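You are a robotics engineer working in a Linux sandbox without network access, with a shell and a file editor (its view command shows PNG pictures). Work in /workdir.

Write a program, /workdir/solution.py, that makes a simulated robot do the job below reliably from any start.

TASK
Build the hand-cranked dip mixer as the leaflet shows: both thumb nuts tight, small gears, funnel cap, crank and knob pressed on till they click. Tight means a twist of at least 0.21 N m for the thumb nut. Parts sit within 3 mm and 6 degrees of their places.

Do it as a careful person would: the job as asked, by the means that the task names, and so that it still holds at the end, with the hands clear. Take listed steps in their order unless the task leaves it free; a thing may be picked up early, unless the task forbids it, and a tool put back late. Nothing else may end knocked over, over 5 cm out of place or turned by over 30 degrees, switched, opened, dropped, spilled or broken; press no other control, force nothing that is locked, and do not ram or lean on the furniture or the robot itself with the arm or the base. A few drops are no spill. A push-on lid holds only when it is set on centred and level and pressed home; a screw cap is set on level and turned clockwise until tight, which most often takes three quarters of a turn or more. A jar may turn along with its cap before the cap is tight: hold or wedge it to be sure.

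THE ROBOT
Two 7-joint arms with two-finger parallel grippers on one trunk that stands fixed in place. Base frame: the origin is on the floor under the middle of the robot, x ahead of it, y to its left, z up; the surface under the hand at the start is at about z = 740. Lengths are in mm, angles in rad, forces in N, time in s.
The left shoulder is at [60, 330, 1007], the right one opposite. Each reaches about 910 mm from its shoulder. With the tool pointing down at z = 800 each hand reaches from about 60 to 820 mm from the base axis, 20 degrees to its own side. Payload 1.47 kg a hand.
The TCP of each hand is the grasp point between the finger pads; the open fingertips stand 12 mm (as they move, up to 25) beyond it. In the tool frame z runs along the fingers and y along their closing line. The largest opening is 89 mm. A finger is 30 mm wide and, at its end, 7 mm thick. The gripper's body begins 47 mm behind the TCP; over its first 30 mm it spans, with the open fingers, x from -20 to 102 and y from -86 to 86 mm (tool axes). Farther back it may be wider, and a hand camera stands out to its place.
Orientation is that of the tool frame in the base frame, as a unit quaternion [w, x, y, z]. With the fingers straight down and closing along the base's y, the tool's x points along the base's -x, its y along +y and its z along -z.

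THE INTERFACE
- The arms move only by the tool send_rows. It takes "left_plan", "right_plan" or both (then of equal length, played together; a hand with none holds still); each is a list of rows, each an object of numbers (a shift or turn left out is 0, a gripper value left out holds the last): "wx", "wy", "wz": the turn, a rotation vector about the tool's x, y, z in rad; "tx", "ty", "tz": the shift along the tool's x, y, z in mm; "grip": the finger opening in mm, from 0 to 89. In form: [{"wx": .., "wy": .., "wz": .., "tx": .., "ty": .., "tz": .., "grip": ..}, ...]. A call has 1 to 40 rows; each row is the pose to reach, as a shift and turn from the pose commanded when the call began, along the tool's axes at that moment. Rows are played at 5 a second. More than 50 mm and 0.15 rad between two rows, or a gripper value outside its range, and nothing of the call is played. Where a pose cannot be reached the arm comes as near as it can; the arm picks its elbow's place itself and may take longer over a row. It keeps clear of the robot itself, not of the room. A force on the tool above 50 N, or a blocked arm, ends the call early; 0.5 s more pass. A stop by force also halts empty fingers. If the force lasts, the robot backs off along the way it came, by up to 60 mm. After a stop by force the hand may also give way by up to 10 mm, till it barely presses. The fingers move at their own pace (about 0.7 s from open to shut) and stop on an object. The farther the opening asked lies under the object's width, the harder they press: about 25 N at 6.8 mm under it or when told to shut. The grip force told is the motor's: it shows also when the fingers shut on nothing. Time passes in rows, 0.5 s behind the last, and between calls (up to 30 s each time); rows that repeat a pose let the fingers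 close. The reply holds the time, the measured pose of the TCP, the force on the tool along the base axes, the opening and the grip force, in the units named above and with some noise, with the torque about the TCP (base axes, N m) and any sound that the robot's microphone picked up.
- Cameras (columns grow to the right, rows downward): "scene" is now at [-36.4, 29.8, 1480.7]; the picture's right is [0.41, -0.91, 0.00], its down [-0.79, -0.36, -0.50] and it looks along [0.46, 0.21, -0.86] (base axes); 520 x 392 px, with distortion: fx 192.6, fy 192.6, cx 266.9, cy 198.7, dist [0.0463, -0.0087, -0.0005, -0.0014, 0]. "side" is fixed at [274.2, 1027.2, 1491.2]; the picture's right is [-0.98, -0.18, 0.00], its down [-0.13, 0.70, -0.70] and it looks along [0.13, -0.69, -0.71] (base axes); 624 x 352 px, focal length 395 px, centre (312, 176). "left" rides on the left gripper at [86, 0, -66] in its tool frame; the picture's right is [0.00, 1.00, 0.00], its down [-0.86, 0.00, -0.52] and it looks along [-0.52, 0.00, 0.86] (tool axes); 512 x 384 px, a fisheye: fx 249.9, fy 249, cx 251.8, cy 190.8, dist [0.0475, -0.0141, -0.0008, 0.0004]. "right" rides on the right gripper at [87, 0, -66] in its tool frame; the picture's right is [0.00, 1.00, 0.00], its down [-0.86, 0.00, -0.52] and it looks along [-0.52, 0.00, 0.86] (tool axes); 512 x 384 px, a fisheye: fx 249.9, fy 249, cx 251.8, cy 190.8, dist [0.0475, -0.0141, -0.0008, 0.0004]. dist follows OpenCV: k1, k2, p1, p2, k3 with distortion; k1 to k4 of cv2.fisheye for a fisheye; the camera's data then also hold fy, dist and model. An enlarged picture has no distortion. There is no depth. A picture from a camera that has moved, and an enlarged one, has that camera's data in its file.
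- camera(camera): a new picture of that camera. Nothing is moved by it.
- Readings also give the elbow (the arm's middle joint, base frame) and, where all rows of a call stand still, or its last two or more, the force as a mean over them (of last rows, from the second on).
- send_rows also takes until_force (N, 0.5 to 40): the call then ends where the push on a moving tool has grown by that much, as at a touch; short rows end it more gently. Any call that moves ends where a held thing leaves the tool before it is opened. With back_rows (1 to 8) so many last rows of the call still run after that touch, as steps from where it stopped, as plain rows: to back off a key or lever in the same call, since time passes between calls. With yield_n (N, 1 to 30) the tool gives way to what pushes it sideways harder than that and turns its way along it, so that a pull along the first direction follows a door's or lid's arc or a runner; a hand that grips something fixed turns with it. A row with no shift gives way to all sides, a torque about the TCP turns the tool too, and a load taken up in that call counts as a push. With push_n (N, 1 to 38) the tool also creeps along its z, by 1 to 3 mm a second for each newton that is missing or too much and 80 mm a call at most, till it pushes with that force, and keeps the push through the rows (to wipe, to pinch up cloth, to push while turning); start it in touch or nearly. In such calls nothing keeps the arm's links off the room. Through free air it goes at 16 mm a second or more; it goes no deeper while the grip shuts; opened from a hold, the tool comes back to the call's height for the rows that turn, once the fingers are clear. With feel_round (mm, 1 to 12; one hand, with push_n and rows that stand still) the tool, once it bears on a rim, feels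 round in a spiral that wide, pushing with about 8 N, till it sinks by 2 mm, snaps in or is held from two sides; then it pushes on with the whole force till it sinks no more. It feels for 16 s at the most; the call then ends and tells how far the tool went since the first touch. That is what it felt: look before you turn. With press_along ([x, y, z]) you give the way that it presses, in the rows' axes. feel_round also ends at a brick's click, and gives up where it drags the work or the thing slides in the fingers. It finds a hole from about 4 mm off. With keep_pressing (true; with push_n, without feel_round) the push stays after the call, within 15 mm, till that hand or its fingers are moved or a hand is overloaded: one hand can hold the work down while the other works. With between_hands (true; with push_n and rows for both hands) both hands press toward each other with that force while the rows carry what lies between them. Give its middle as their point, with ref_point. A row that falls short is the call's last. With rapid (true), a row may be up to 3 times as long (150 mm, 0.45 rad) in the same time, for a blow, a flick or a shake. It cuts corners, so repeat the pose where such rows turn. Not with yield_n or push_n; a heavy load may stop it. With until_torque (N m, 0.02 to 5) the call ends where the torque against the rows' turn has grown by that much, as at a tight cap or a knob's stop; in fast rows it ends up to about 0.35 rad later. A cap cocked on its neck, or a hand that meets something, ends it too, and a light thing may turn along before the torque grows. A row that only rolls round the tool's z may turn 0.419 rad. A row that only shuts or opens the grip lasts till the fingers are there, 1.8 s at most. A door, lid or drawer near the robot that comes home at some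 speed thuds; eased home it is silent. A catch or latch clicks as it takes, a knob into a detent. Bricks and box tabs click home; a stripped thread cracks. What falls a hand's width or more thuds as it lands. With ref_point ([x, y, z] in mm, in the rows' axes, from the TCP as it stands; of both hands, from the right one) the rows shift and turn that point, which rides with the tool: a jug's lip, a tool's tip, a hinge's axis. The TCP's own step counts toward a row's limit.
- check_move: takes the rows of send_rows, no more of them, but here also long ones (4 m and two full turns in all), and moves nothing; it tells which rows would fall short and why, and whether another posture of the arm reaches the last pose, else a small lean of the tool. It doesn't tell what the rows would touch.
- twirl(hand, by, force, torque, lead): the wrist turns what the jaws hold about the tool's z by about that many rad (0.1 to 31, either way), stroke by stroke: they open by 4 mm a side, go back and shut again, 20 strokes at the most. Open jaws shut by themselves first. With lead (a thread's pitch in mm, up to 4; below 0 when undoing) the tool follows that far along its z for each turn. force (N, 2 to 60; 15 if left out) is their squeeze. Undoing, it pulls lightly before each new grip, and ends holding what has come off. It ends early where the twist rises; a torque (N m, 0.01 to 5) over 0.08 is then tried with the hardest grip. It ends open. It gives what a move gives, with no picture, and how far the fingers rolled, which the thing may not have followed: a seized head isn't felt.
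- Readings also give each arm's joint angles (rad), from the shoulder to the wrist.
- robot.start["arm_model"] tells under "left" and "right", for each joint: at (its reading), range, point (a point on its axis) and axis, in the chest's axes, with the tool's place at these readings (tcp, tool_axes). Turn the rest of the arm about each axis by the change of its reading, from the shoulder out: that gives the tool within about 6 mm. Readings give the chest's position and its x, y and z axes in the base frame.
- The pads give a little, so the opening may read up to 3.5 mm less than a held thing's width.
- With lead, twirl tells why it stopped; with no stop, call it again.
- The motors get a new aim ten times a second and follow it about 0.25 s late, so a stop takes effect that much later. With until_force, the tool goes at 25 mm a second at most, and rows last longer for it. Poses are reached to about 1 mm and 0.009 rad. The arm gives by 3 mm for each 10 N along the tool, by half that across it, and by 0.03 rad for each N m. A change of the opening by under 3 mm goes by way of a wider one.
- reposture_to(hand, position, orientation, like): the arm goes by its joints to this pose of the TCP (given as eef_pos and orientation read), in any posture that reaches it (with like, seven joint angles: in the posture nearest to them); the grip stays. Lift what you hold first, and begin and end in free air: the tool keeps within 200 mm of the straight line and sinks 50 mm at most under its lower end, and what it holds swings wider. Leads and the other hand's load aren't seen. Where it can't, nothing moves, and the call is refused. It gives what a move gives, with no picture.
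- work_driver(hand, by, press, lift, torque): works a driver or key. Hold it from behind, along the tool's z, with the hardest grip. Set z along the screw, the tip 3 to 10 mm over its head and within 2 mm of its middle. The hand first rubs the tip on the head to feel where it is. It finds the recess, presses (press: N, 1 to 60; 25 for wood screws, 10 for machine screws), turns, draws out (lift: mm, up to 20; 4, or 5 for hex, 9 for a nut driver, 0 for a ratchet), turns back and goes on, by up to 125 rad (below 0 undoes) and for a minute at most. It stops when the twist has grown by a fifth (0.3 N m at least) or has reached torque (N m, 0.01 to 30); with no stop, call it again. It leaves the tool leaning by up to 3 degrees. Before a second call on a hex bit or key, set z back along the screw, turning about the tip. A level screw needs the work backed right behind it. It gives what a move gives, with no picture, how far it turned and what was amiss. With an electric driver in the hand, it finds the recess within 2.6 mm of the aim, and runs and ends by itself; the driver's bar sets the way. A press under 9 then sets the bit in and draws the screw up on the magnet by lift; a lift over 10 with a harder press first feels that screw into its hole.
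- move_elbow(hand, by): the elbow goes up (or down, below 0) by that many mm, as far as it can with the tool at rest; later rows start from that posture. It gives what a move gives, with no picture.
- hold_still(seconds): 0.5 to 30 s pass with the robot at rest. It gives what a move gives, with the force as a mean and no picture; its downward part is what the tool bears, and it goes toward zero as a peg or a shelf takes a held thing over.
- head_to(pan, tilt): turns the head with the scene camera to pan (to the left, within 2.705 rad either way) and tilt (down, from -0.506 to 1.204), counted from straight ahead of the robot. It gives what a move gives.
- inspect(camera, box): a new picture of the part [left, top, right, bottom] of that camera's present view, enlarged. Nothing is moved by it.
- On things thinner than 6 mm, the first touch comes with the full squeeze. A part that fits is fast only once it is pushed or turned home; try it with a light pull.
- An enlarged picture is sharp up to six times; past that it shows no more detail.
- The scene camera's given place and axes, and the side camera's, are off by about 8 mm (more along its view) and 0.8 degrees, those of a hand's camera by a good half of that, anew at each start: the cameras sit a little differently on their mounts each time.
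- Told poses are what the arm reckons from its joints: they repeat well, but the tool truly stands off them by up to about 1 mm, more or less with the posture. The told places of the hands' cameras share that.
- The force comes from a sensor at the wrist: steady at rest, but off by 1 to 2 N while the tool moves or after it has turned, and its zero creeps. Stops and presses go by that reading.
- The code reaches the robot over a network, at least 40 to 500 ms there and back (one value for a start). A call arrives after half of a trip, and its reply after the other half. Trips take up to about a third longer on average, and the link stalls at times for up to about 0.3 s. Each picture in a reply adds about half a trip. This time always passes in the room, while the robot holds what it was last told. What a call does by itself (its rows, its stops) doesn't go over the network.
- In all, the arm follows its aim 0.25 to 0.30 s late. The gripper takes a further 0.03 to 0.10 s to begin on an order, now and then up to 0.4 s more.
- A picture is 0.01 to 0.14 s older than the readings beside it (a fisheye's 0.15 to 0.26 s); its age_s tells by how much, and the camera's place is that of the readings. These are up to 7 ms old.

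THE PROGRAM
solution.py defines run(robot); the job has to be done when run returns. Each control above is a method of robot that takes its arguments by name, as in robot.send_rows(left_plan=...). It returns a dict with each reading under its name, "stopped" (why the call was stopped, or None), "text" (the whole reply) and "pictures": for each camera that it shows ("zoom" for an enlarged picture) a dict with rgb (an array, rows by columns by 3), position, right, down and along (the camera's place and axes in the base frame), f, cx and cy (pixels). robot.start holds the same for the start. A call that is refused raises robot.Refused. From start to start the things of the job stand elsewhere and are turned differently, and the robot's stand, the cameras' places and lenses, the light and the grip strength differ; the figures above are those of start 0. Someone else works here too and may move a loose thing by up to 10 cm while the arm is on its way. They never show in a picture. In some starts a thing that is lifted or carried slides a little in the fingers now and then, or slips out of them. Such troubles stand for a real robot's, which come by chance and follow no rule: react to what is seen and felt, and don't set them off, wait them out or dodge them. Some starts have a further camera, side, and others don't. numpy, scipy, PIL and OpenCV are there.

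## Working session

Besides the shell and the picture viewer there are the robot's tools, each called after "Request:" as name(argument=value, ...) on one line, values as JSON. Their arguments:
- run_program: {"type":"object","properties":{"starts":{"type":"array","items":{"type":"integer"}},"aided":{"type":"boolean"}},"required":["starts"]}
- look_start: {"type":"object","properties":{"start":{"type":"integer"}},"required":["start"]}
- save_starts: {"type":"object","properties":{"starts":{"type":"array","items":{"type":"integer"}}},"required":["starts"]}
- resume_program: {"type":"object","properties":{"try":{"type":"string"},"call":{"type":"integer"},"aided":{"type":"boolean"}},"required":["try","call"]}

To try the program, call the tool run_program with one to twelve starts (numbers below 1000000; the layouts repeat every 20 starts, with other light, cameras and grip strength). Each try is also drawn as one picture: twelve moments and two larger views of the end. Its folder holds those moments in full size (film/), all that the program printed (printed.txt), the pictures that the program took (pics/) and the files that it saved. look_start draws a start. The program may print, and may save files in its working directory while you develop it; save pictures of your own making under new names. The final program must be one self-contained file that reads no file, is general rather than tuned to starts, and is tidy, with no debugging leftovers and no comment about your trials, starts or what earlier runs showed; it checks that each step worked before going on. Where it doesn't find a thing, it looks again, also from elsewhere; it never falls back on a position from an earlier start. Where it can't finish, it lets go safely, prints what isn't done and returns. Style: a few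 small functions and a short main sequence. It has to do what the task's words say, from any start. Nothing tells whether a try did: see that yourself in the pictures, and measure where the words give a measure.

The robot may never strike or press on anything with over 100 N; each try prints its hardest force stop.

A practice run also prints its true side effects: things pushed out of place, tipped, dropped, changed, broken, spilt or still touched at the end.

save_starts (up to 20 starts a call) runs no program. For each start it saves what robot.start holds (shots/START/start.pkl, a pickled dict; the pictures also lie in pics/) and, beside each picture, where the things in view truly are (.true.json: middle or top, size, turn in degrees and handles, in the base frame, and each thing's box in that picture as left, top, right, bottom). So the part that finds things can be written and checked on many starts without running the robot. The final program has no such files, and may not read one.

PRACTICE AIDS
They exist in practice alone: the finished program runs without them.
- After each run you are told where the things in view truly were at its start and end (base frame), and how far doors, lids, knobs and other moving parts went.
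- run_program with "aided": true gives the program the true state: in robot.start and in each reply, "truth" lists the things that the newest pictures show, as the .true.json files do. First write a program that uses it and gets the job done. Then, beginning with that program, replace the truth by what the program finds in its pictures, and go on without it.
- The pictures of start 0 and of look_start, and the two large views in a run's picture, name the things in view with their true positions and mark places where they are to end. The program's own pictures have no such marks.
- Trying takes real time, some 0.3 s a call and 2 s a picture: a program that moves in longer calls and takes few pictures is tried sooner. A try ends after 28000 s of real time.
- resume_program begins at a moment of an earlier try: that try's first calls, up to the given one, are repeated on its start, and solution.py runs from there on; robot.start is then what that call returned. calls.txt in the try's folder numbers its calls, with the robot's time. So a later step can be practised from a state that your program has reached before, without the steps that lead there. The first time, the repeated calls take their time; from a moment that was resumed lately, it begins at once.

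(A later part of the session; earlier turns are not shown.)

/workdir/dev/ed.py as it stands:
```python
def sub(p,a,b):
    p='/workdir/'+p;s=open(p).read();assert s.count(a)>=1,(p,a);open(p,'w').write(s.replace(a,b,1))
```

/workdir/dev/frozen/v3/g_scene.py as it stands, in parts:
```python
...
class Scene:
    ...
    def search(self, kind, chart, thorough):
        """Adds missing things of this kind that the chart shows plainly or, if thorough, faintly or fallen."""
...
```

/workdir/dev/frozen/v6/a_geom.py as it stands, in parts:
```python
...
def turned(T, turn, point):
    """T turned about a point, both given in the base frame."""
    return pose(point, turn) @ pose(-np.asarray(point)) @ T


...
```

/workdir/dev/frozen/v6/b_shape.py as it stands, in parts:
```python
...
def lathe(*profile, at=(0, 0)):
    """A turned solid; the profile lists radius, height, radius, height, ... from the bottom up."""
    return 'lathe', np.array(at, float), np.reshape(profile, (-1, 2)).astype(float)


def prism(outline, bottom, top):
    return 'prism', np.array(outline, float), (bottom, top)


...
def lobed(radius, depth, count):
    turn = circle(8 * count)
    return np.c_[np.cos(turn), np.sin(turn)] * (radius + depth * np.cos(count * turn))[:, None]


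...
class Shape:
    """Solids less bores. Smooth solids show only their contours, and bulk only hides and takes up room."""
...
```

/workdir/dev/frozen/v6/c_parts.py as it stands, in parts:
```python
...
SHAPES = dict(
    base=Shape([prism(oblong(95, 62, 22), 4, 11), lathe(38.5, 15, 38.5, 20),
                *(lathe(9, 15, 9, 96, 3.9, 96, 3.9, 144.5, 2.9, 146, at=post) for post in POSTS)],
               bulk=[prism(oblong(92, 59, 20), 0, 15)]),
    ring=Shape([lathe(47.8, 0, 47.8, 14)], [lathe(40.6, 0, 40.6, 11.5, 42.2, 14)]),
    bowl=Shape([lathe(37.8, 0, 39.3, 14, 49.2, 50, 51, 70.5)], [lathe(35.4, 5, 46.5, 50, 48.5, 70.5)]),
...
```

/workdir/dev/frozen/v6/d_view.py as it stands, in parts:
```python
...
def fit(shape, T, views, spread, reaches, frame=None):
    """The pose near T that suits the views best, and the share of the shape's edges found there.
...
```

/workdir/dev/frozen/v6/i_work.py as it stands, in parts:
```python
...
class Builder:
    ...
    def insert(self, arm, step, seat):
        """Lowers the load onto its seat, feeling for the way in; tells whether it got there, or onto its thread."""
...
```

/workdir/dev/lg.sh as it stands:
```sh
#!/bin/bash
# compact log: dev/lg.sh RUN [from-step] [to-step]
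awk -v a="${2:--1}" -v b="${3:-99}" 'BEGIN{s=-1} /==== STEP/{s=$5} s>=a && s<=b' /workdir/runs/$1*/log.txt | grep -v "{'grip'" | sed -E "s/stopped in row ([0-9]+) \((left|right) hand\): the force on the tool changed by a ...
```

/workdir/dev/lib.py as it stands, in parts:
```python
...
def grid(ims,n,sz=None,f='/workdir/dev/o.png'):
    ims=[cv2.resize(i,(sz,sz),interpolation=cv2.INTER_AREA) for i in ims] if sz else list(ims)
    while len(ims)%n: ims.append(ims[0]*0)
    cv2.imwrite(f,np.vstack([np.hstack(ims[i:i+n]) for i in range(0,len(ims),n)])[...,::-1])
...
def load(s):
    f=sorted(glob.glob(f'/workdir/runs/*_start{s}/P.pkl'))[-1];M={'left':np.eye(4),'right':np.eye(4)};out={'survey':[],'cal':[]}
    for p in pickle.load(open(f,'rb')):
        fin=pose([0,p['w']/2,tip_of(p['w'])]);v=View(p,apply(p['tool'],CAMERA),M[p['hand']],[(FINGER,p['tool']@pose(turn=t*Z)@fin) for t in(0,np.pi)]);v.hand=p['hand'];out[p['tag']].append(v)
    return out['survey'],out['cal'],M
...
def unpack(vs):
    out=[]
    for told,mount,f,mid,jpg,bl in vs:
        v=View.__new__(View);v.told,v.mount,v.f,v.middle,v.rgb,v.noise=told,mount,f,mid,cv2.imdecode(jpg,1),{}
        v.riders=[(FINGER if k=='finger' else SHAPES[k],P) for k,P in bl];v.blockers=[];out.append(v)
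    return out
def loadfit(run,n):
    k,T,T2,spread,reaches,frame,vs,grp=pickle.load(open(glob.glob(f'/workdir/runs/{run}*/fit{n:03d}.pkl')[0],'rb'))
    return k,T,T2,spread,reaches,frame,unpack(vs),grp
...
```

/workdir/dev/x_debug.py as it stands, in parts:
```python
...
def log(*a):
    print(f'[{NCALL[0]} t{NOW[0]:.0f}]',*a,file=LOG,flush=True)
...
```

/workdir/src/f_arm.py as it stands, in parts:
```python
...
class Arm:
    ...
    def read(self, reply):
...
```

View /workdir/dev/o.png

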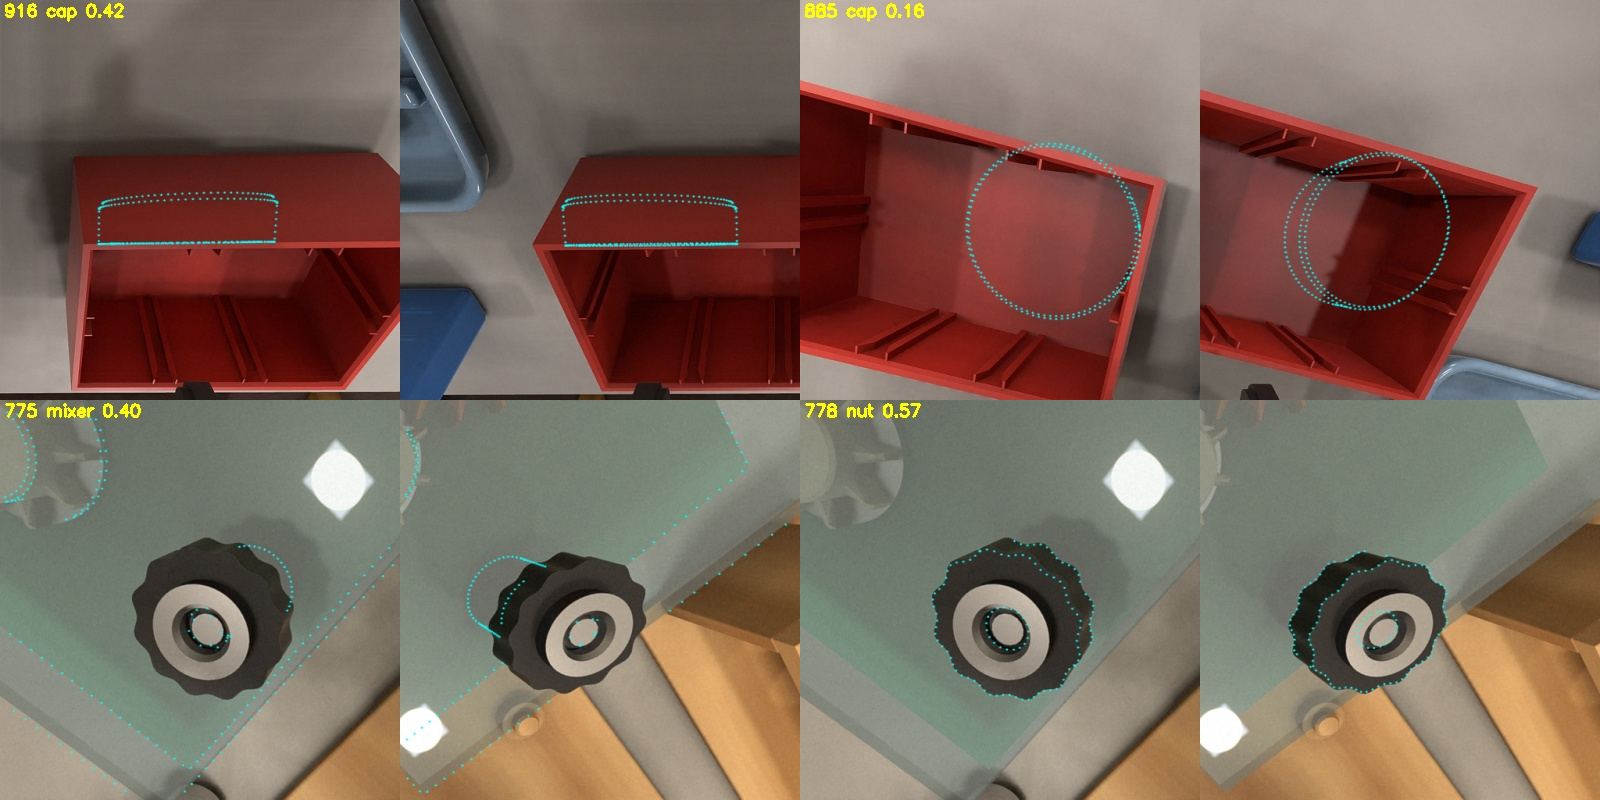

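```bash
cd /workdir; W=150 dev/lg.sh 020_start113 7 7 | grep -vE "fit#.* 1 m" | head -40; echo ......; W=150 dev/lg.sh 020_start117 7 7 | grep -vE "fit#.* 1 m" | sed -n '8,40p'; W=150 dev/lg.sh 020_start117 7 7 | grep -E "choose.*cost|update"; cat dev/scanview.py; ls runs/020_start113/scan* | head -3
```

```text
[438] ==== STEP 7 washer
[438] choose washer 0.5s left cost 7.1 tilt 0 w 29.6 G [-0. 0. 25.19]
[449] fit#255 washer 2 m 0.63 d [-0.04 0.18 -0.3] deg [2.31 0.71 0.22] at [434.9 -47. 758.88] tilt 1.8
[449] fit#256 washer 2 m 0.57 d [0.06 -0.06 0.1] deg [0. 0. 0.02] at [435.04 -47.07 758.98] tilt 0.0
[449] fit#257 washer 2 m 0.63 d [0. 0. -0.] deg [0.01 0. 0.] at [434.9 -47. 758.88] tilt 1.8
[449] choose washer 0.2s left cost 7.1 tilt 0 w 29.6 G [-0. 0. 25.19]
[454] l 3 {tx: -0.33, ty: -0.17, tz: 13.96} {uf: 5} -> [435.7 -47.2 790.2] F [0.1 -0.1 -0.1] M [0.03 0.02 0.] w 41.5 
[455] l 4 {tx: 0.09, ty: -0.11, tz: 6.14} {uf: 4} -> [435.6 -46.8 783.4] F [0. -0.4 0.] M [0.07 0. 0.] w 42.2 
[457] l 5 {tx: -0.51, ty: 0.59, tz: -24.99} {uf: 20} -> [435.8 -46.8 809.4] F [-0.4 0.7 -0.5] M [-0.1 -0.06 0.] w 29.9 
[461] reposture_to l 1 {} {position: [458.64, 83.6, 949.94], orientation: [0.0, 1.0, -0.04, -0.01], like: [0.55, 0.02, 0.0, 2.06, 0.01, 1.07, 0.47]} -
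[461] TROUBLE the washer has slipped out of the fingers
[461] CALL recover
[462] CALL scan [457.6 59.3 950.1]
[478] MIXER 5 m 0.66 [0.16 0.04 0.33] 0.1
[478] update 5 3s missing [] new [(washer, [496, 130, 755], 95)]
[478] ==== STEP 7 washer
[478] choose washer 1.1s left cost 17.3 tilt 65 w 29.6 G [16.04 0. 24.07]
[486] fit#271 washer 2 m 0.20 d [0.13 1.04 0.04] deg [1.66 15.34 1.07] at [493.34 131.41 755.73] tilt 110.0
[486] fit#272 washer 2 m 0.20 d [-0.33 1.08 0.89] deg [0.28 4.18 -0.03] at [493.09 132.49 756.8] tilt 114.2
[486] fit#273 washer 2 m 0.20 d [-1.09 1.72 -0.29] deg [0.76 18.03 -0.65] at [492.19 132.09 755.56] tilt 113.9
[486] fit#274 washer 2 m 0.20 d [-0.1 1.7 1.15] deg [-0.39 4.57 -1.05] at [493.18 132.04 757.01] tilt 114.1
[486] fit#275 washer 2 m 0.48 d [3.11 1.34 1.37] deg [1.46 10.52 0.43] at [496.64 131.72 757.67] tilt 125.2
[486] fit#276 washer 2 m 0.19 d [1.16 0.04 1.43] deg [0.61 3.86 0.31] at [494.41 130.57 757.17] tilt 111.2
[486] fit#277 washer 2 m 0.16 d [0.4 1.5 1.97] deg [1.15 9.88 -0.18] at [493.52 131.99 757.34] tilt 102.7
[486] fit#278 washer 2 m 0.10 d [-0.39 0.45 1.49] deg [-1.7 0.38 1.16] at [492.71 130.78 755.83] tilt 79.6
[486] fit#279 washer 2 m 0.11 d [-0.5 -0.55 0.06] deg [-0.57 -3.76 0.22] at [492.7 129.87 754.] tilt 70.8
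[486] fit#280 washer 2 m 0.10 d [1.88 0.2 0.72] deg [-0.38 0.78 -1.22] at [494.96 130.7 755.17] tilt 82.3
[486] fit#281 washer 2 m 0.14 d [-1.64 0.54 1.38] deg [0.27 2.99 0.4] at [491.45 130.76 756.6] tilt 99.5
[486] fit#282 washer 2 m 0.33 d [-1.79 -0.45 2.75] deg [-9.07 9.29 -4.42] at [492.01 129.93 759.38] tilt 134.7
[486] fit#283 washer 2 m 0.53 d [0.2 -0.88 -2.56] deg [1.23 -4.34 0.74] at [493.95 129.49 754.01] tilt 133.2
[486] fit#284 washer 2 m 0.49 d [3.11 1.15 1.37] deg [9.78 3.56 6.05] at [496.63 131.53 757.66] tilt 125.2
[486] fit#285 washer 2 m 0.12 d [1.55 -0.11 -0.53] deg [0.24 1.4 -0.66] at [494.62 130.43 754.35] tilt 91.7
[486] fit#286 washer 2 m 0.10 d [-0.2 -0.65 -0.64] deg [0.32 1.8 -0.98] at [493.1 129.55 753.04] tilt 64.5
[486] fit#287 washer 2 m 0.10 d [0.22 0.31 -1.54] deg [0.58 2.37 -0.86] at [493.78 130.79 751.74] tilt 54.2
[486] fit#288 washer 2 m 0.10 d [0.74 0.13 1.06] deg [-0.6 1.92 1.33] at [493.98 130.71 754.94] tilt 69.3
[486] choose washer 0.4s None
[486] CALL set_aside washer
[486] choose washer 0.5s None
[486] choose washer 0.6s None
[486] choose washer 0.4s None
......
[673] fit#382 washer 2 m 0.48 d [1.52 -0.34 0.6] deg [15.79 -15.17 0.08] at [485.74 3.69 758.58] tilt 1.1
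[673] fit#383 washer 2 m 0.49 d [1.54 -0.35 0.62] deg [21.75 -1.39 0.02] at [485.77 3.69 758.6] tilt 0.8
[673] fit#384 washer 2 m 0.37 d [0.85 -1.34 2.89] deg [10.26 5.07 0.59] at [485.44 2.45 760.89] tilt 8.8
[673] fit#385 washer 2 m 0.48 d [0.75 -0.93 1.66] deg [2.83 16.7 0.29] at [485.07 3.16 759.64] tilt 1.8
[673] fit#386 washer 2 m 0.50 d [0.74 -0.9 1.58] deg [-10.66 11.12 -0.01] at [485.05 3.22 759.56] tilt 2.3
[673] fit#387 washer 2 m 0.33 d [0.74 1.72 -0.97] deg [2.13 0.75 -0.05] at [484.88 7.54 757.73] tilt 43.7
[673] fit#388 washer 2 m 0.32 d [0.78 -1.23 1.79] deg [-8.16 -14.49 -1.8] at [484.27 3.71 760.06] tilt 27.5
[673] fit#389 washer 2 m 0.31 d [-0.11 -0.61 -0.55] deg [-0.4 -13.39 0.43] at [482.79 3.33 757.82] tilt 31.8
[673] fit#390 washer 2 m 0.25 d [-1.26 -1.55 -1.56] deg [4.43 -1.5 -0.31] at [481.73 1.33 757.07] tilt 41.4
[673] fit#391 washer 2 m 0.21 d [0.94 -2.29 3.15] deg [1.49 -5.59 2.54] at [485.38 -0.03 761.83] tilt 43.1
[673] fit#392 washer 2 m 0.21 d [1.04 -1.36 1.9] deg [-0.14 1.58 -0.52] at [486.4 1.33 760.54] tilt 41.6
[673] fit#393 washer 2 m 0.25 d [2.2 -0.41 -0.25] deg [-1.41 4.4 -0.63] at [488.01 3.48 758.24] tilt 36.5
[673] fit#394 washer 2 m 0.32 d [0.5 -0.9 1.07] deg [-1.89 13.62 2.65] at [485.39 4.3 759.41] tilt 30.8
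[673] fit#395 washer 2 m 0.47 d [0.08 -0.16 0.12] deg [0. 0. 0.03] at [485.9 3.53 758.74] tilt 0.0
[673] fit#396 washer 2 m 0.50 d [0. -0.01 0.] deg [-0.01 0.01 0.] at [485.81 3.71 758.62] tilt 0.8
[673] choose washer 0.2s left cost 6.9 tilt 0 w 29.6 G [-0. 0. 25.19]
[678] l 3 {tx: -1.21, ty: -0.67, tz: 14.0} {uf: 5} -> [485.5 4. 789.7] F [-0.2 -0.7 0.2] M [0.1 -0.05 0.01] w 41.2 
[679] l 3 {tx: -0.29, ty: 0.58, tz: 5.89} {uf: 4} -> [484.3 4.4 784.3] F [-0.4 0.1 0.2] M [-0.03 -0.05 0.] w 41.2 
[681] l 5 {tx: -0.37, ty: -0.2, tz: -25.0} {uf: 20} -> [484.6 4.2 809.2] F [0.1 0.1 -0.6] M [-0.02 0.02 -0.01] w 29.2 
[683] DROPTEST washer [484.92 3.94 785.98]
[684] l 6 {tx: np.float64(-11.34), ty: np.float64(-17.95), tz: np.float64(-84.35), grip: 34.2} -> [485.9 24.7 893.3] F [0.2 -0.1 -0.3] M [0.03 0.05 0.
[685] TROUBLE the washer has slipped out of the fingers
[685] CALL recover
[686] CALL scan [486.1 24.4 893.8]
[710] MIXER 3 m 0.61 [0.59 0.49 -0.31] 0.1
[710] update 5 2s missing [] new [(washer, [494, 59, 744], 6)]
[710] ==== STEP 7 washer
[710] choose washer 0.3s right cost 23.1 tilt 50 w 29.6 G [10.07 0. 27.79]
[721] fit#410 washer 2 m 0.60 d [-0.36 -0.6 -1.62] deg [-4.87 0.67 -0.11] at [493.67 58.9 739.92] tilt 2.1
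[721] fit#411 washer 2 m 0.52 d [-0.12 -0.09 0.13] deg [0. -0. -0.] at [493.47 58.77 740.05] tilt 0.0
[721] fit#412 washer 2 m 0.60 d [0. -0. -0.01] deg [-0.03 -0. -0.] at [493.68 58.89 739.91] tilt 2.1
[721] choose washer 0.2s None
[721] CALL set_aside washer
[662] choose washer 0.7s left cost 7.1 tilt 0 w 29.6 G [-0. 0. 25.19]
[673] choose washer 0.2s left cost 6.9 tilt 0 w 29.6 G [-0. 0. 25.19]
[710] update 5 2s missing [] new [(washer, [494, 59, 744], 6)]
[710] choose washer 0.3s right cost 23.1 tilt 50 w 29.6 G [10.07 0. 27.79]
[741] update 5 2s missing [] new []
[756] update 5 3s missing [] new []
[771] update 5 3s missing [] new []
[786] update 5 6s missing [] new []
[801] update 5 3s missing [] new []
[816] update 5 3s missing [] new []
[831] update 5 3s missing [] new []
[831] choose washer 0.5s right cost 25.5 tilt 50 w 29.6 G [10.07 0. 27.79]
[842] choose washer 0.3s right cost 22.4 tilt 50 w 29.6 G [10.07 0. 27.79]
# python3 dev/scanview.py RUN:CALL ... -> views of scans
exec(open('/workdir/dev/lib.py').read())
ims=[]
for a in sys.argv[1:]:
    r,c,*k=a.split(':');vs=unpack(pickle.load(open(glob.glob(f'/workdir/runs/{r}*/scan{int(c):04d}.pkl')[0],'rb')))
    ims+=[vs[int(i)].rgb for i in k] if k else [v.rgb for v in vs[:4]]
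grid(ims,4,400)
runs/020_start113/scan0478.pkl
runs/020_start113/scan0504.pkl
runs/020_start113/scan0519.pkl
```

```bash
cd /workdir; ls runs/020_start{110,108,106}/scan* | sed 's/runs.020_//' | tr '\n' ' '; python3 dev/scanview.py 020_start113:478:0:2 020_start117:710:0:2 020_start110:$(ls runs/020_start110/scan* | head -1 | sed -E 's/.*scan0*([0-9]+).pkl/\1/'):0:2 020_start108:$(ls runs/020_start108/scan* | sed -E 's/.*scan0*([0-9]+).pkl/\1/' | awk '$1>389' | head -1):0:2;  W=200 dev/lg.sh 020_start110 3 4 | grep -E "update|TROUBLE|DROP|CALL" | head -20; W=200 dev/lg.sh 020_start106 17 17 | grep -E "update|TROUBLE|DROP|CALL" | head -20
```

```text
start106/scan0285.pkl start106/scan0314.pkl start106/scan0647.pkl start106/scan0726.pkl start106/scan0851.pkl start106/scan1112.pkl start106/scan1129.pkl start106/scan1169.pkl start106/scan1249.pkl start106/scan1276.pkl start106/scan1291.pkl start106/scan1306.pkl start106/scan1321.pkl start106/scan1336.pkl start106/scan1351.pkl start106/scan1366.pkl start106/scan1381.pkl start106/scan1396.pkl start108/scan0185.pkl start108/scan0200.pkl start108/scan0237.pkl start108/scan0309.pkl start108/scan0406.pkl start108/scan0505.pkl start108/scan0521.pkl start108/scan0620.pkl start108/scan0636.pkl start108/scan0735.pkl start108/scan0751.pkl start108/scan0850.pkl start108/scan0866.pkl start108/scan0965.pkl start108/scan0981.pkl start108/scan1080.pkl start108/scan1096.pkl start108/scan1195.pkl start108/scan1211.pkl start108/scan1310.pkl start108/scan1326.pkl start108/scan1425.pkl start108/scan1441.pkl start110/scan0188.pkl start110/scan0204.pkl start110/scan0247.pkl start110/scan0422.pkl start110/scan0568.pkl start110/scan0592.pkl start110/scan0690.pkl start110/scan0706.pkl start110/scan0804.pkl start110/scan0820.pkl start110/scan0918.pkl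 start110/scan0934.pkl start110/scan1032.pkl start110/scan1048.pkl start110/scan1146.pkl start110/scan1162.pkl start110/scan1260.pkl start110/scan1276.pkl start110/scan1374.pkl start110/scan1390.pkl start110/scan1488.pkl start110/scan1504.pkl start110/scan1602.pkl start110/scan1618.pkl [403] DROPTEST whisk [486.85 -254.31 872.65]
[405] TROUBLE the whisk has slipped out of the fingers
[405] CALL recover
[406] CALL scan [480.9 -236.4 1039.2]
[422] update 5 5s missing [whisk] new []
[467] CALL sweep
[568] update 32 20s missing [] new [(whisk, [329, -478, 788], 6)]
[576] TROUBLE the whisk is not where it was
[576] CALL recover
[576] CALL scan [329.1 -477.56 788.41]
[592] update 5 6s missing [whisk] new []
[592] CALL sweep
[690] update 32 15s missing [whisk] new []
[690] TROUBLE no whisk is in sight
[690] CALL recover
[690] CALL scan [329.1 -477.56 788.41]
[706] update 5 5s missing [whisk] new []
[706] CALL sweep
[804] update 32 21s missing [whisk] new []
[804] TROUBLE no whisk is in sight
[1228] DROPTEST knob [714.84 -266.32 776.63]
[1230] TROUBLE the knob has slipped out of the fingers
[1230] CALL recover
[1231] CALL scan [705. -248.4 873.2]
[1249] update 5 2s missing [] new [(knob, [682, -88, 764], 175)]
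[1249] CALL set_aside knob
[1258] TROUBLE the knob is not where it was
[1258] CALL recover
[1258] CALL scan [682.27 -87.74 763.75]
[1276] update 5 3s missing [] new [(knob, [690, -78, 753], 86)]
[1276] CALL set_aside knob
[1276] TROUBLE the knob cannot be taken
[1276] CALL recover
[1276] CALL scan [682.27 -87.74 763.75]
[1291] update 5 1s missing [] new []
[1291] CALL set_aside knob
[1291] TROUBLE the knob cannot be taken
[1291] CALL recover
[1291] CALL scan [682.27 -87.74 763.75]
[1306] update 5 1s missing [] new []
```

View /workdir/dev/o.png

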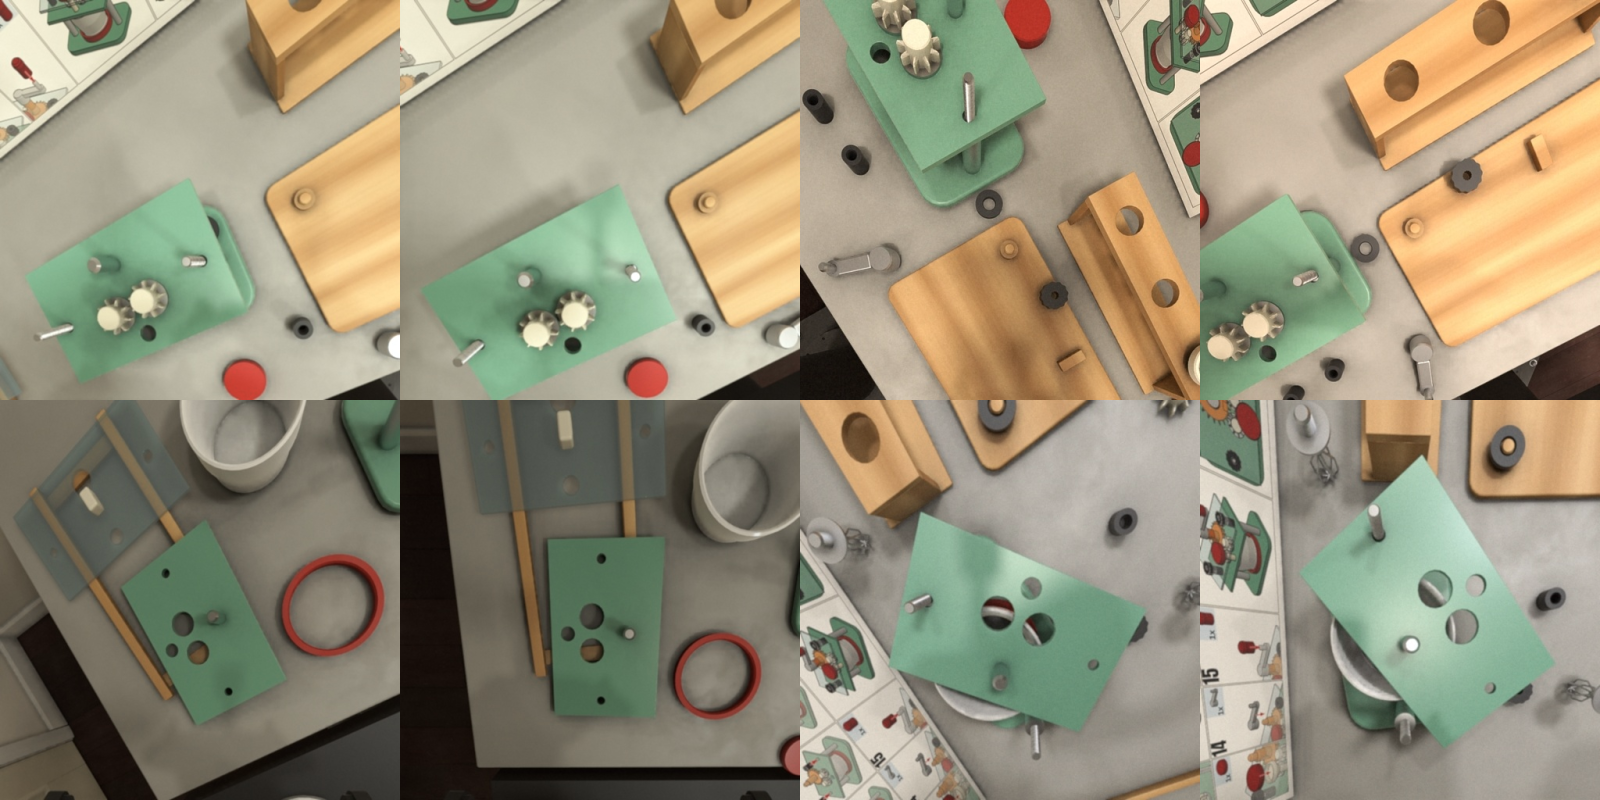

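```bash
cd /workdir; W=260 dev/lg.sh 020_start108 2 2 | grep -vE "fit#.* 1 m 0\.[0-9]+ d" | head -32; W=160 dev/lg.sh 020_start108 2 2 | grep -E "fit#.* 1 m 0\.[0-9]+ d" | head -30 | awk 'NR%4==1'; grep -i washer runs/020_start113/printed.txt | tail -3; ls runs/020_start113 | grep -v -E "^(fit|scan|state)"
```

```text
[352] ==== STEP 2 deck
[352] choose deck 0.1s left cost 1.2 tilt 0 w 12 G [0. 30.7 43.92]
[360] fit#132 deck 2 m 0.80 d [1.66 0.67 0.66] deg [0.31 0.12 -0.09] at [333.58 537.98 753.65] tilt 0.5
[360] fit#133 deck 2 m 0.52 d [1.82 0.87 0.25] deg [0.02 0.35 -0.03] at [326.72 542.04 753.31] tilt 0.6
[360] fit#134 deck 2 m 0.79 d [-0.11 0.11 -0.05] deg [0.02 0.02 0.] at [333.6 537.97 753.63] tilt 0.0
[360] fit#135 deck 2 m 0.80 d [0. 0. 0.01] deg [0. 0. -0.] at [333.58 537.98 753.66] tilt 0.5
[360] choose deck 0.1s left cost 1.2 tilt 0 w 12 G [0. 30.7 43.92]
[365] l 6 {tx: -0.42, ty: -0.75, tz: 29.14} {uf: 5} -> [306.9 553.1 803.6] F [0. -0.3 0.2] M [0.04 0. 0.] w 23.7 
[366] l 4 {tx: 0.23, ty: -0.23, tz: 6.04} {uf: 4} -> [306.7 553.1 797.3] F [-0.2 0.3 -0.4] M [-0.03 -0.02 0.] w 23.7 
[368] l 4 {tx: -0.11, ty: 0.12, tz: -20.0} {uf: 20} -> [305.7 553.5 817.2] F [0.1 -0.1 -2.] M [0.03 0.06 0.] w 12.0 
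[379] fit#149 mixer 2 m 0.49 d [-0.46 -0.36 1.91] deg [0.07 0.06 1.78] at [5.53 -15.57 2.23] tilt 0.1
[379] fit#150 base 2 m 0.46 d [-0.22 -0.25 -0.33] deg [0.04 0.05 0.01] at [523.49 215.31 742.77] tilt 0.1
[383] l 1 {tx: -0.1} -> [553.9 215.2 947.4] F [0.3 0.1 -1.3] M [0. -0.02 -0.02] w 12.0 
[384] l 1 {tx: -0.1} -> [553.9 215.2 947.8] F [0.5 0.1 -1.4] M [-0.02 0.01 -0.02] w 12.0 
[385] l 40 {tx: 0.13, tz: 82.01} {uf: 5} -> [553. 214. 922.5] F [0.4 -2.6 -1.8] M [-0.02 -0.01 0.07] w 12.0 STOP15
[386] l 2 {} {push_n: 8, press_along: [0.0, 0.0, 1.0], feel_round: 3} -> [554.8 208.6 908.2] F [0. -0.6 -1.1] M [-0.01 -0.13 0.02] w 12.0 {the left tool went since the first touch: [1.2, -5.2, -13.5]} stopped in row 2 (left hand): it sank and bears again, or i
[387] l 16 {tx: 1.52, ty: -2.41, tz: 30.75} {uf: 5} -> [554.7 208.6 908.3] F [0.3 -0.6 -2.1] M [0.02 -0.07 -0.01] w 12.0 STOP3
[387] INSERT deck False h 27.9 
[388] l 7 {tx: -1.96, ty: 3.0, tz: -39.84} {uf: 20} -> [554.4 211.6 920.3] F [-1.9 4.1 -6.1] M [0.01 -0.09 -0.13] w 12.0 STOP6
[389] reposture_to l 1 {} {position: [457.13, 234.87, 1169.99], orientation: [-0.01, -0.7, 0.71, 0.04], like: [0.25, -0.11, 0.0, 1.56, -0.03, 1.77, -1.33]} -> [526.1 217.9 1075.8] F [-1.1 0.5 8.8] M [-0.11 -0.11 -0.02] w 0.0 stopped (left hand): the held thing
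[389] TROUBLE the deck has slipped out of the fingers
[389] CALL recover
[390] CALL scan [526.1 217.9 1075.8]
[406] MIXER 5 m 0.15 [0.44 -0.04 -0.02] 0.4
[406] MIXER 5 m 0.30 [13.14 -3.14 -2.66] 8.3
[406] update 5 13s missing [deck] new []
[406] ==== STEP 2 deck
[406] CALL sweep
[505] MIXER 3 m 0.24 [0.23 -0.55 1.3] 0.3
[505] MIXER 3 m 0.24 [-0.2 -0.27 0.83] 0.2
[505] update 32 25s missing [deck] new [(nut, [403, 269, 749], 5)]
[505] TROUBLE no deck is in sight
[364] fit#136 deck 1 m 0.86 d [-0.18 0.19 -0.04] deg [0.04 -0.03 0.01] at [333.43 538.17 753.58] tilt 0.1
[370] fit#140 deck 1 m 0.79 d [-3.74 -0.26 -0.41] deg [0.46 0.27 0.13] at [332.4 538.44 774.15] tilt 0.2
[370] fit#144 deck 1 m 0.79 d [-3.77 -0.24 -5.38] deg [0.43 0.27 0.13] at [332.39 538.43 774.13] tilt 0.2
[370] fit#148 deck 1 m 0.78 d [0.72 -0.22 -2.36] deg [0.46 -14.03 0.06] at [332.42 538.43 774.15] tilt 0.2
[382] fit#154 deck 1 m 0.82 d [-4.17 0.21 0.06] deg [0.12 0.27 -0.17] at [523.54 214.85 903.37] tilt 0.2
[382] fit#158 deck 1 m 0.82 d [-4.19 0.19 -4.9] deg [0.08 0.27 -0.16] at [523.55 214.85 903.35] tilt 0.1
[382] fit#162 deck 1 m 0.81 d [0.29 0.2 -1.88] deg [0.08 -14.03 -0.19] at [523.54 214.85 903.36] tilt 0.2
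Not built in: washer, drive_gear, sleeve, sleeve, cover, nut, nut, funnel, cap, crank, knob
calls.txt
film
film.png
log.txt
pics
printed.txt
solution.py
```

```bash
cd /workdir; python3 - <<'E'
exec(open('/workdir/dev/lib.py').read())
a=loadfit('020_start113',283)[6]
ims=[v.rgb for v in a]
vs=unpack(pickle.load(open('runs/020_start113/scan0504.pkl','rb')));ims+=[vs[0].rgb,vs[1].rgb]
vs=unpack(pickle.load(open('runs/020_start110/scan0422.pkl','rb')));ims+=[vs[k].rgb for k in (0,1,3,4)]
grid(ims,4,400)
E
W=200 dev/lg.sh 020_start113 7 7 | grep -E "update"
```

```text
[478] update 5 3s missing [] new [(washer, [496, 130, 755], 95)]
[504] update 5 2s missing [] new []
[519] update 5 2s missing [] new []
[534] update 5 3s missing [] new []
[549] update 5 3s missing [] new []
[564] update 5 2s missing [] new []
[579] update 5 3s missing [] new []
[594] update 5 2s missing [] new []
[609] update 5 2s missing [] new []
[624] update 5 2s missing [] new []
```

View /workdir/dev/o.png

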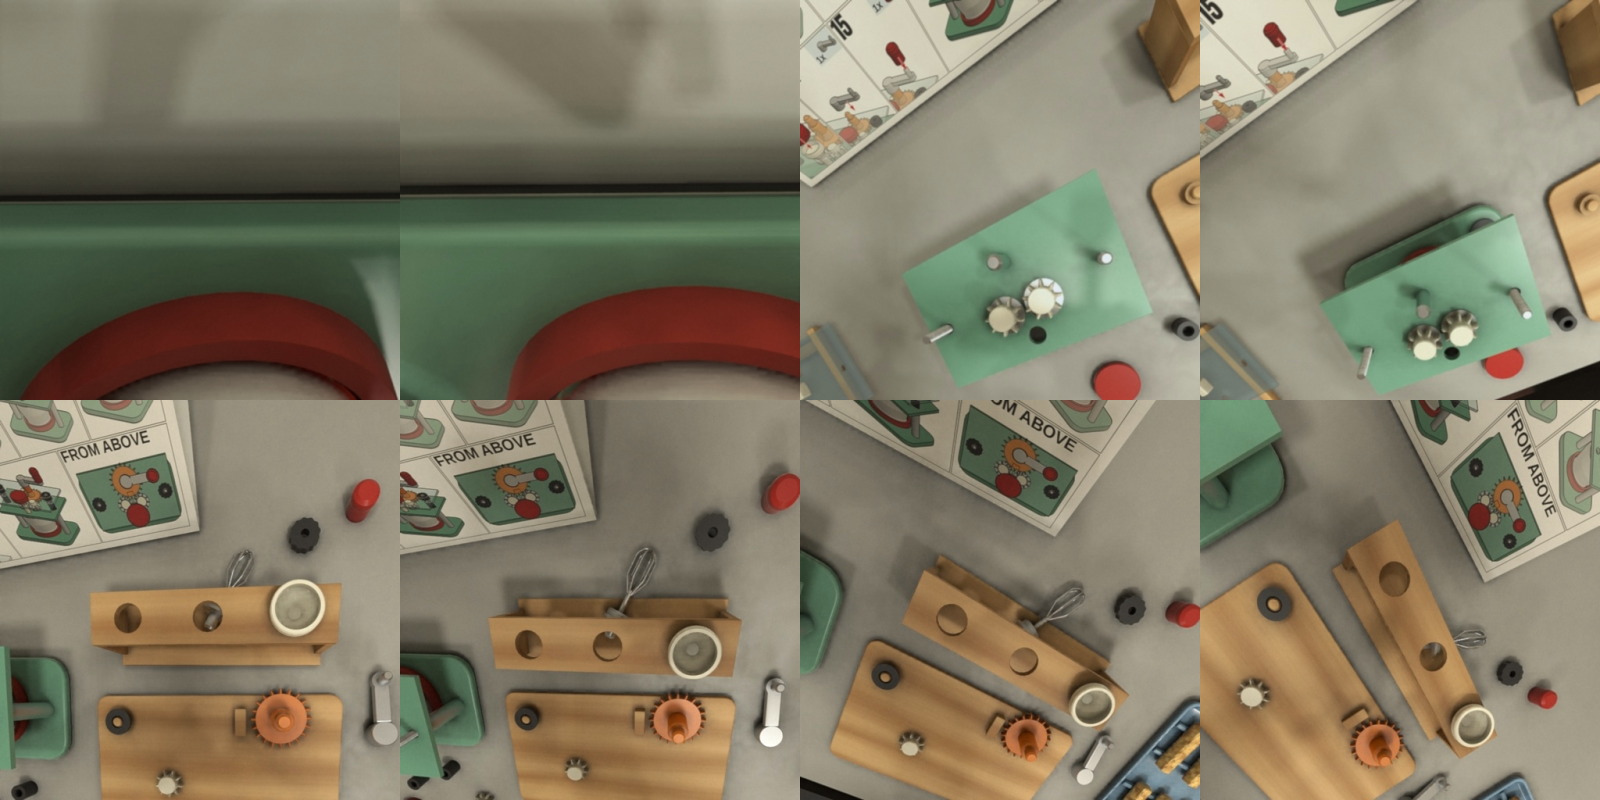

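```bash
cd /workdir; for f in runs/0{12,13,14,15,16,17,18,19,20}_*/log.txt; do python3 - "$f" <<'E'
import sys,re
f=sys.argv[1]
try: L=open(f).read().split('\n')
except: sys.exit()
out=[]
for i,l in enumerate(L):
    if 'TROUBLE' in l and ('slipped' in l or 'not in the fingers' in l) and not any('DROPTEST' in x for x in L[max(0,i-5):i]):
        p=L[i-1];m=re.search(r'-> \[([^\]]*)\]',p);kind=re.search(r'the (\w+) ',l).group(1)
        nxt=[x for x in L[i:] if 'DONE' in x][:1]
        out.append(f"{kind} {'REPOS' if 'reposture' in p else 'rows' if 'send_rows' in p else 'other'} z={m.group(1).split()[-1] if m else '?'} {l.split()[0]}->{nxt[0].split()[0] if nxt else 'FAIL'}")
print(f.split('/')[1],'; '.join(out),'|',[l for l in open(f.replace('log.txt','printed.txt')).read().split('\n') if 'built' in l][0][:40] if 'built' in open(f.replace('log.txt','printed.txt')).read() else '?')
E
done
```

```text
013_start42  | ?
014_start42  | ?
015_start42  | ?
016_start47  | The mixer is built.
017_start60 whisk rows z=801.1 [158->[313; whisk REPOS z=924.7 [202->[313 | Not built in: whisk, small_gear, small_g
017_start61  | The mixer is built.
017_start63  | ?
017_start64  | ?
017_start66  | ?
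017_start67  | ?
017_start69  | Not built in: small_gear, small_gear, wa
017_start72 sleeve other z=? [791->[851 | The mixer is built.
017_start73  | ?
017_start74  | ?
017_start76  | ?
017_start78  | ?
018_start41  | ?
019_start80 bowl other z=? [476->FAIL; bowl other z=? [538->FAIL | Not built in: bowl, deck, whisk, whisk, 
019_start83 small_gear rows z=786.7 [536->[662 | The mixer is built.
019_start84  | The mixer is built.
019_start86 whisk rows z=861.3 [328->[391; nut rows z=802.7 [761->[821 | Not built in: crank, knob
019_start87  | The mixer is built.
019_start89  | The mixer is built.
019_start91  | The mixer is built.
019_start94 crank rows z=797.7 [876->[936 | The mixer is built.
019_start96  | The mixer is built.
019_start98  | Not built in: whisk, small_gear, small_g
020_start100  | The mixer is built.
020_start102  | The mixer is built.
020_start105  | Not built in: small_gear, washer, drive_
020_start106 drive_gear REPOS z=940.7 [626->[688 | Not built in: knob
020_start108 deck REPOS z=1075.8 [389->FAIL | Not built in: deck, whisk, whisk, small_
020_start110  | Not built in: whisk, small_gear, small_g
020_start113 washer REPOS z=950.1 [461->FAIL | Not built in: washer, drive_gear, sleeve
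020_start115  | Not built in: sleeve, cover, nut, nut, f
020_start117  | Not built in: nut, funnel, cap, crank, k
020_start118  | Not built in: cap, crank, knob
```

```bash
cd /workdir; cat dev/ed.py; python3 - <<'E'
import sys;sys.path.insert(0,'/workdir/dev')
from ed import sub
sub('c_parts',"nut=Shape([prism(lobed(14.25, 0.55, 12), 4.5, 17)], [lathe(4.15, 0, 4.15, 17)], bulk=[lathe(9, 0, 9, 5)], lobes=12),",
 "nut=Shape([prism(lobed(14.25, 0.55, 12), 4.5, 17), lathe(9, 0, 9, 5)], [lathe(4.15, 0, 4.15, 17)], lobes=12),")
E
cat > dev/t_flip.py <<'E'
exec(open('/workdir/dev/lib.py').read())
import re
for kind,mid in (('nut',10.75),('cap',6)):
  for f in sorted(glob.glob('/workdir/runs/0[12][09]_*/log.txt')):
    run=f.split('/')[3];seen=set();out=[]
    for l in open(f):
        m=re.match(r'\[(\d+) .*fit#(\d+) '+kind+r' 2 m',l)
        if m and m.group(1) not in seen:
            seen.add(m.group(1));k,T,T2,spread,reaches,frame,vs,_=loadfit(run,int(m.group(2)))
            if len(out)>4: break
            T,a=fit(SHAPES[kind],T2,vs,spread,reaches);F=T@turned(np.eye(4),np.pi*X,mid*Z)
            b=fit(SHAPES[kind],F,vs,spread,reaches)[1];out.append('%s:%.2f/%.2f'%(m.group(1),a,b))
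    if out: print(kind,run,*out,flush=True)
E
export OMP_NUM_THREADS=1 OPENBLAS_NUM_THREADS=1; python3 dev/t_flip.py
```

```text
def sub(p,a,b):
    p='/workdir/'+p;s=open(p).read();assert s.count(a)>=1,(p,a);open(p,'w').write(s.replace(a,b,1))
nut 019_start80 277:0.46/0.42
nut 019_start83 896:0.54/0.49 929:0.61/0.53 937:0.63/0.54 970:0.76/0.66
nut 019_start84 738:0.52/0.48 772:0.53/0.45 780:0.53/0.46 812:0.61/0.53
nut 019_start86 710:0.65/0.60 743:0.78/0.68 753:0.55/0.53 787:0.53/0.50 821:0.65/0.59
nut 019_start87 745:0.60/0.51 814:0.42/0.39 847:0.49/0.45 854:0.49/0.44 887:0.47/0.41
nut 019_start89 743:0.78/0.65 809:0.61/0.56 844:0.61/0.52 852:0.59/0.53 885:0.65/0.58
nut 019_start91 797:0.66/0.61 830:0.60/0.55 838:0.52/0.46 871:0.70/0.59
nut 019_start94 741:0.62/0.57 774:0.74/0.65 784:0.52/0.45 817:0.57/0.50
nut 019_start96 719:0.60/0.55 789:0.72/0.60 822:0.66/0.58 832:0.63/0.58 865:0.63/0.54
nut 020_start100 217:0.63/0.55 1362:0.52/0.46 1394:0.46/0.40 1427:0.55/0.51 1436:0.59/0.54
nut 020_start102 840:0.56/0.49 878:0.45/0.37 913:0.50/0.43 921:0.46/0.40 982:0.58/0.49
nut 020_start106 900:0.47/0.44 933:0.49/0.42 941:0.58/0.52 974:0.52/0.46
nut 020_start117 1103:0.50/0.44 1147:0.47/0.39 1183:0.51/0.47 1192:0.48/0.45 1230:0.57/0.57
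nut 020_start118 1087:0.49/0.44 1120:0.49/0.46 1128:0.48/0.45 1161:0.53/0.46
cap 019_start80 213:0.72/0.39
cap 019_start83 566:0.68/0.39 1016:0.68/0.40 1048:0.78/0.56
cap 019_start84 857:0.58/0.35 892:0.55/0.41
cap 019_start86 868:0.64/0.39 901:0.62/0.46
cap 019_start87 936:0.53/0.37 968:0.63/0.42
cap 019_start89 938:0.77/0.44 973:0.77/0.52
cap 019_start91 921:0.75/0.46 955:0.77/0.54
cap 019_start94 903:0.67/0.38 936:0.79/0.55
cap 019_start96 914:0.76/0.43 948:0.83/0.57
cap 020_start100 1556:0.58/0.34 1616:0.65/0.39 1651:0.60/0.40
cap 020_start102 1123:0.64/0.37 1156:0.65/0.46
cap 020_start106 1023:0.70/0.40 1056:0.79/0.56
cap 020_start118 1213:0.18/0.17 1238:0.14/0.12 1269:0.21/0.19 1302:0.16/0.18 1334:0.16/0.16Traceback (most recent call last):
  File "<stdin>", line 3, in <module>
  File "/workdir/dev/ed.py", line 2, in sub
    p='/workdir/'+p;s=open(p).read();assert s.count(a)>=1,(p,a);open(p,'w').write(s.replace(a,b,1))
                      ~~~~^^^
FileNotFoundError: [Errno 2] No such file or directory: '/workdir/c_parts'
```

```bash
cd /workdir; python3 - <<'E'
import sys;sys.path.insert(0,'/workdir/dev')
from ed import sub
sub('src/c_parts.py',"nut=Shape([prism(lobed(14.25, 0.55, 12), 4.5, 17)], [lathe(4.15, 0, 4.15, 17)], bulk=[lathe(9, 0, 9, 5)], lobes=12),",
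 "nut=Shape([prism(lobed(14.25, 0.55, 12), 4.5, 17), lathe(9, 0, 9, 4.5)], [lathe(4.15, 0, 4.15, 17)], lobes=12),")
E
sed -i "s/for kind,mid in (('nut',10.75),('cap',6)):/for kind,mid in (('nut',10.75),):/; s/len(out)>4/len(out)>(9 if '117' in run else 3)/" dev/t_flip.py
export OMP_NUM_THREADS=1 OPENBLAS_NUM_THREADS=1; python3 dev/t_flip.py
```

```text
nut 019_start80 277:0.46/0.30
nut 019_start83 896:0.54/0.34 929:0.61/0.36 937:0.63/0.37 970:0.76/0.45
nut 019_start84 738:0.52/0.33 772:0.53/0.30 780:0.53/0.31 812:0.61/0.35
nut 019_start86 710:0.65/0.41 743:0.78/0.45 753:0.55/0.36 787:0.53/0.35
nut 019_start87 745:0.60/0.33 814:0.45/0.27 847:0.50/0.30 854:0.49/0.31
nut 019_start89 743:0.78/0.45 809:0.61/0.37 844:0.61/0.34 852:0.59/0.35
nut 019_start91 797:0.66/0.41 830:0.60/0.36 838:0.52/0.31 871:0.70/0.38
nut 019_start94 741:0.62/0.38 774:0.74/0.43 784:0.52/0.31 817:0.57/0.33
nut 019_start96 719:0.60/0.38 789:0.72/0.40 822:0.66/0.38 832:0.63/0.39
nut 020_start100 217:0.63/0.40 1362:0.52/0.32 1394:0.46/0.26 1427:0.55/0.35
nut 020_start102 840:0.56/0.34 878:0.44/0.26 913:0.50/0.30 921:0.46/0.28
nut 020_start106 900:0.48/0.30 933:0.50/0.28 941:0.58/0.35 974:0.51/0.30
nut 020_start117 1103:0.50/0.29 1147:0.47/0.27 1183:0.51/0.33 1192:0.48/0.32 1230:0.57/0.61 1264:0.57/0.52 1290:0.50/0.48 1326:0.59/0.57 1351:0.59/0.56 1387:0.52/0.49
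nut 020_start118 1087:0.49/0.31 1120:0.50/0.32 1128:0.48/0.31 1161:0.53/0.30
```

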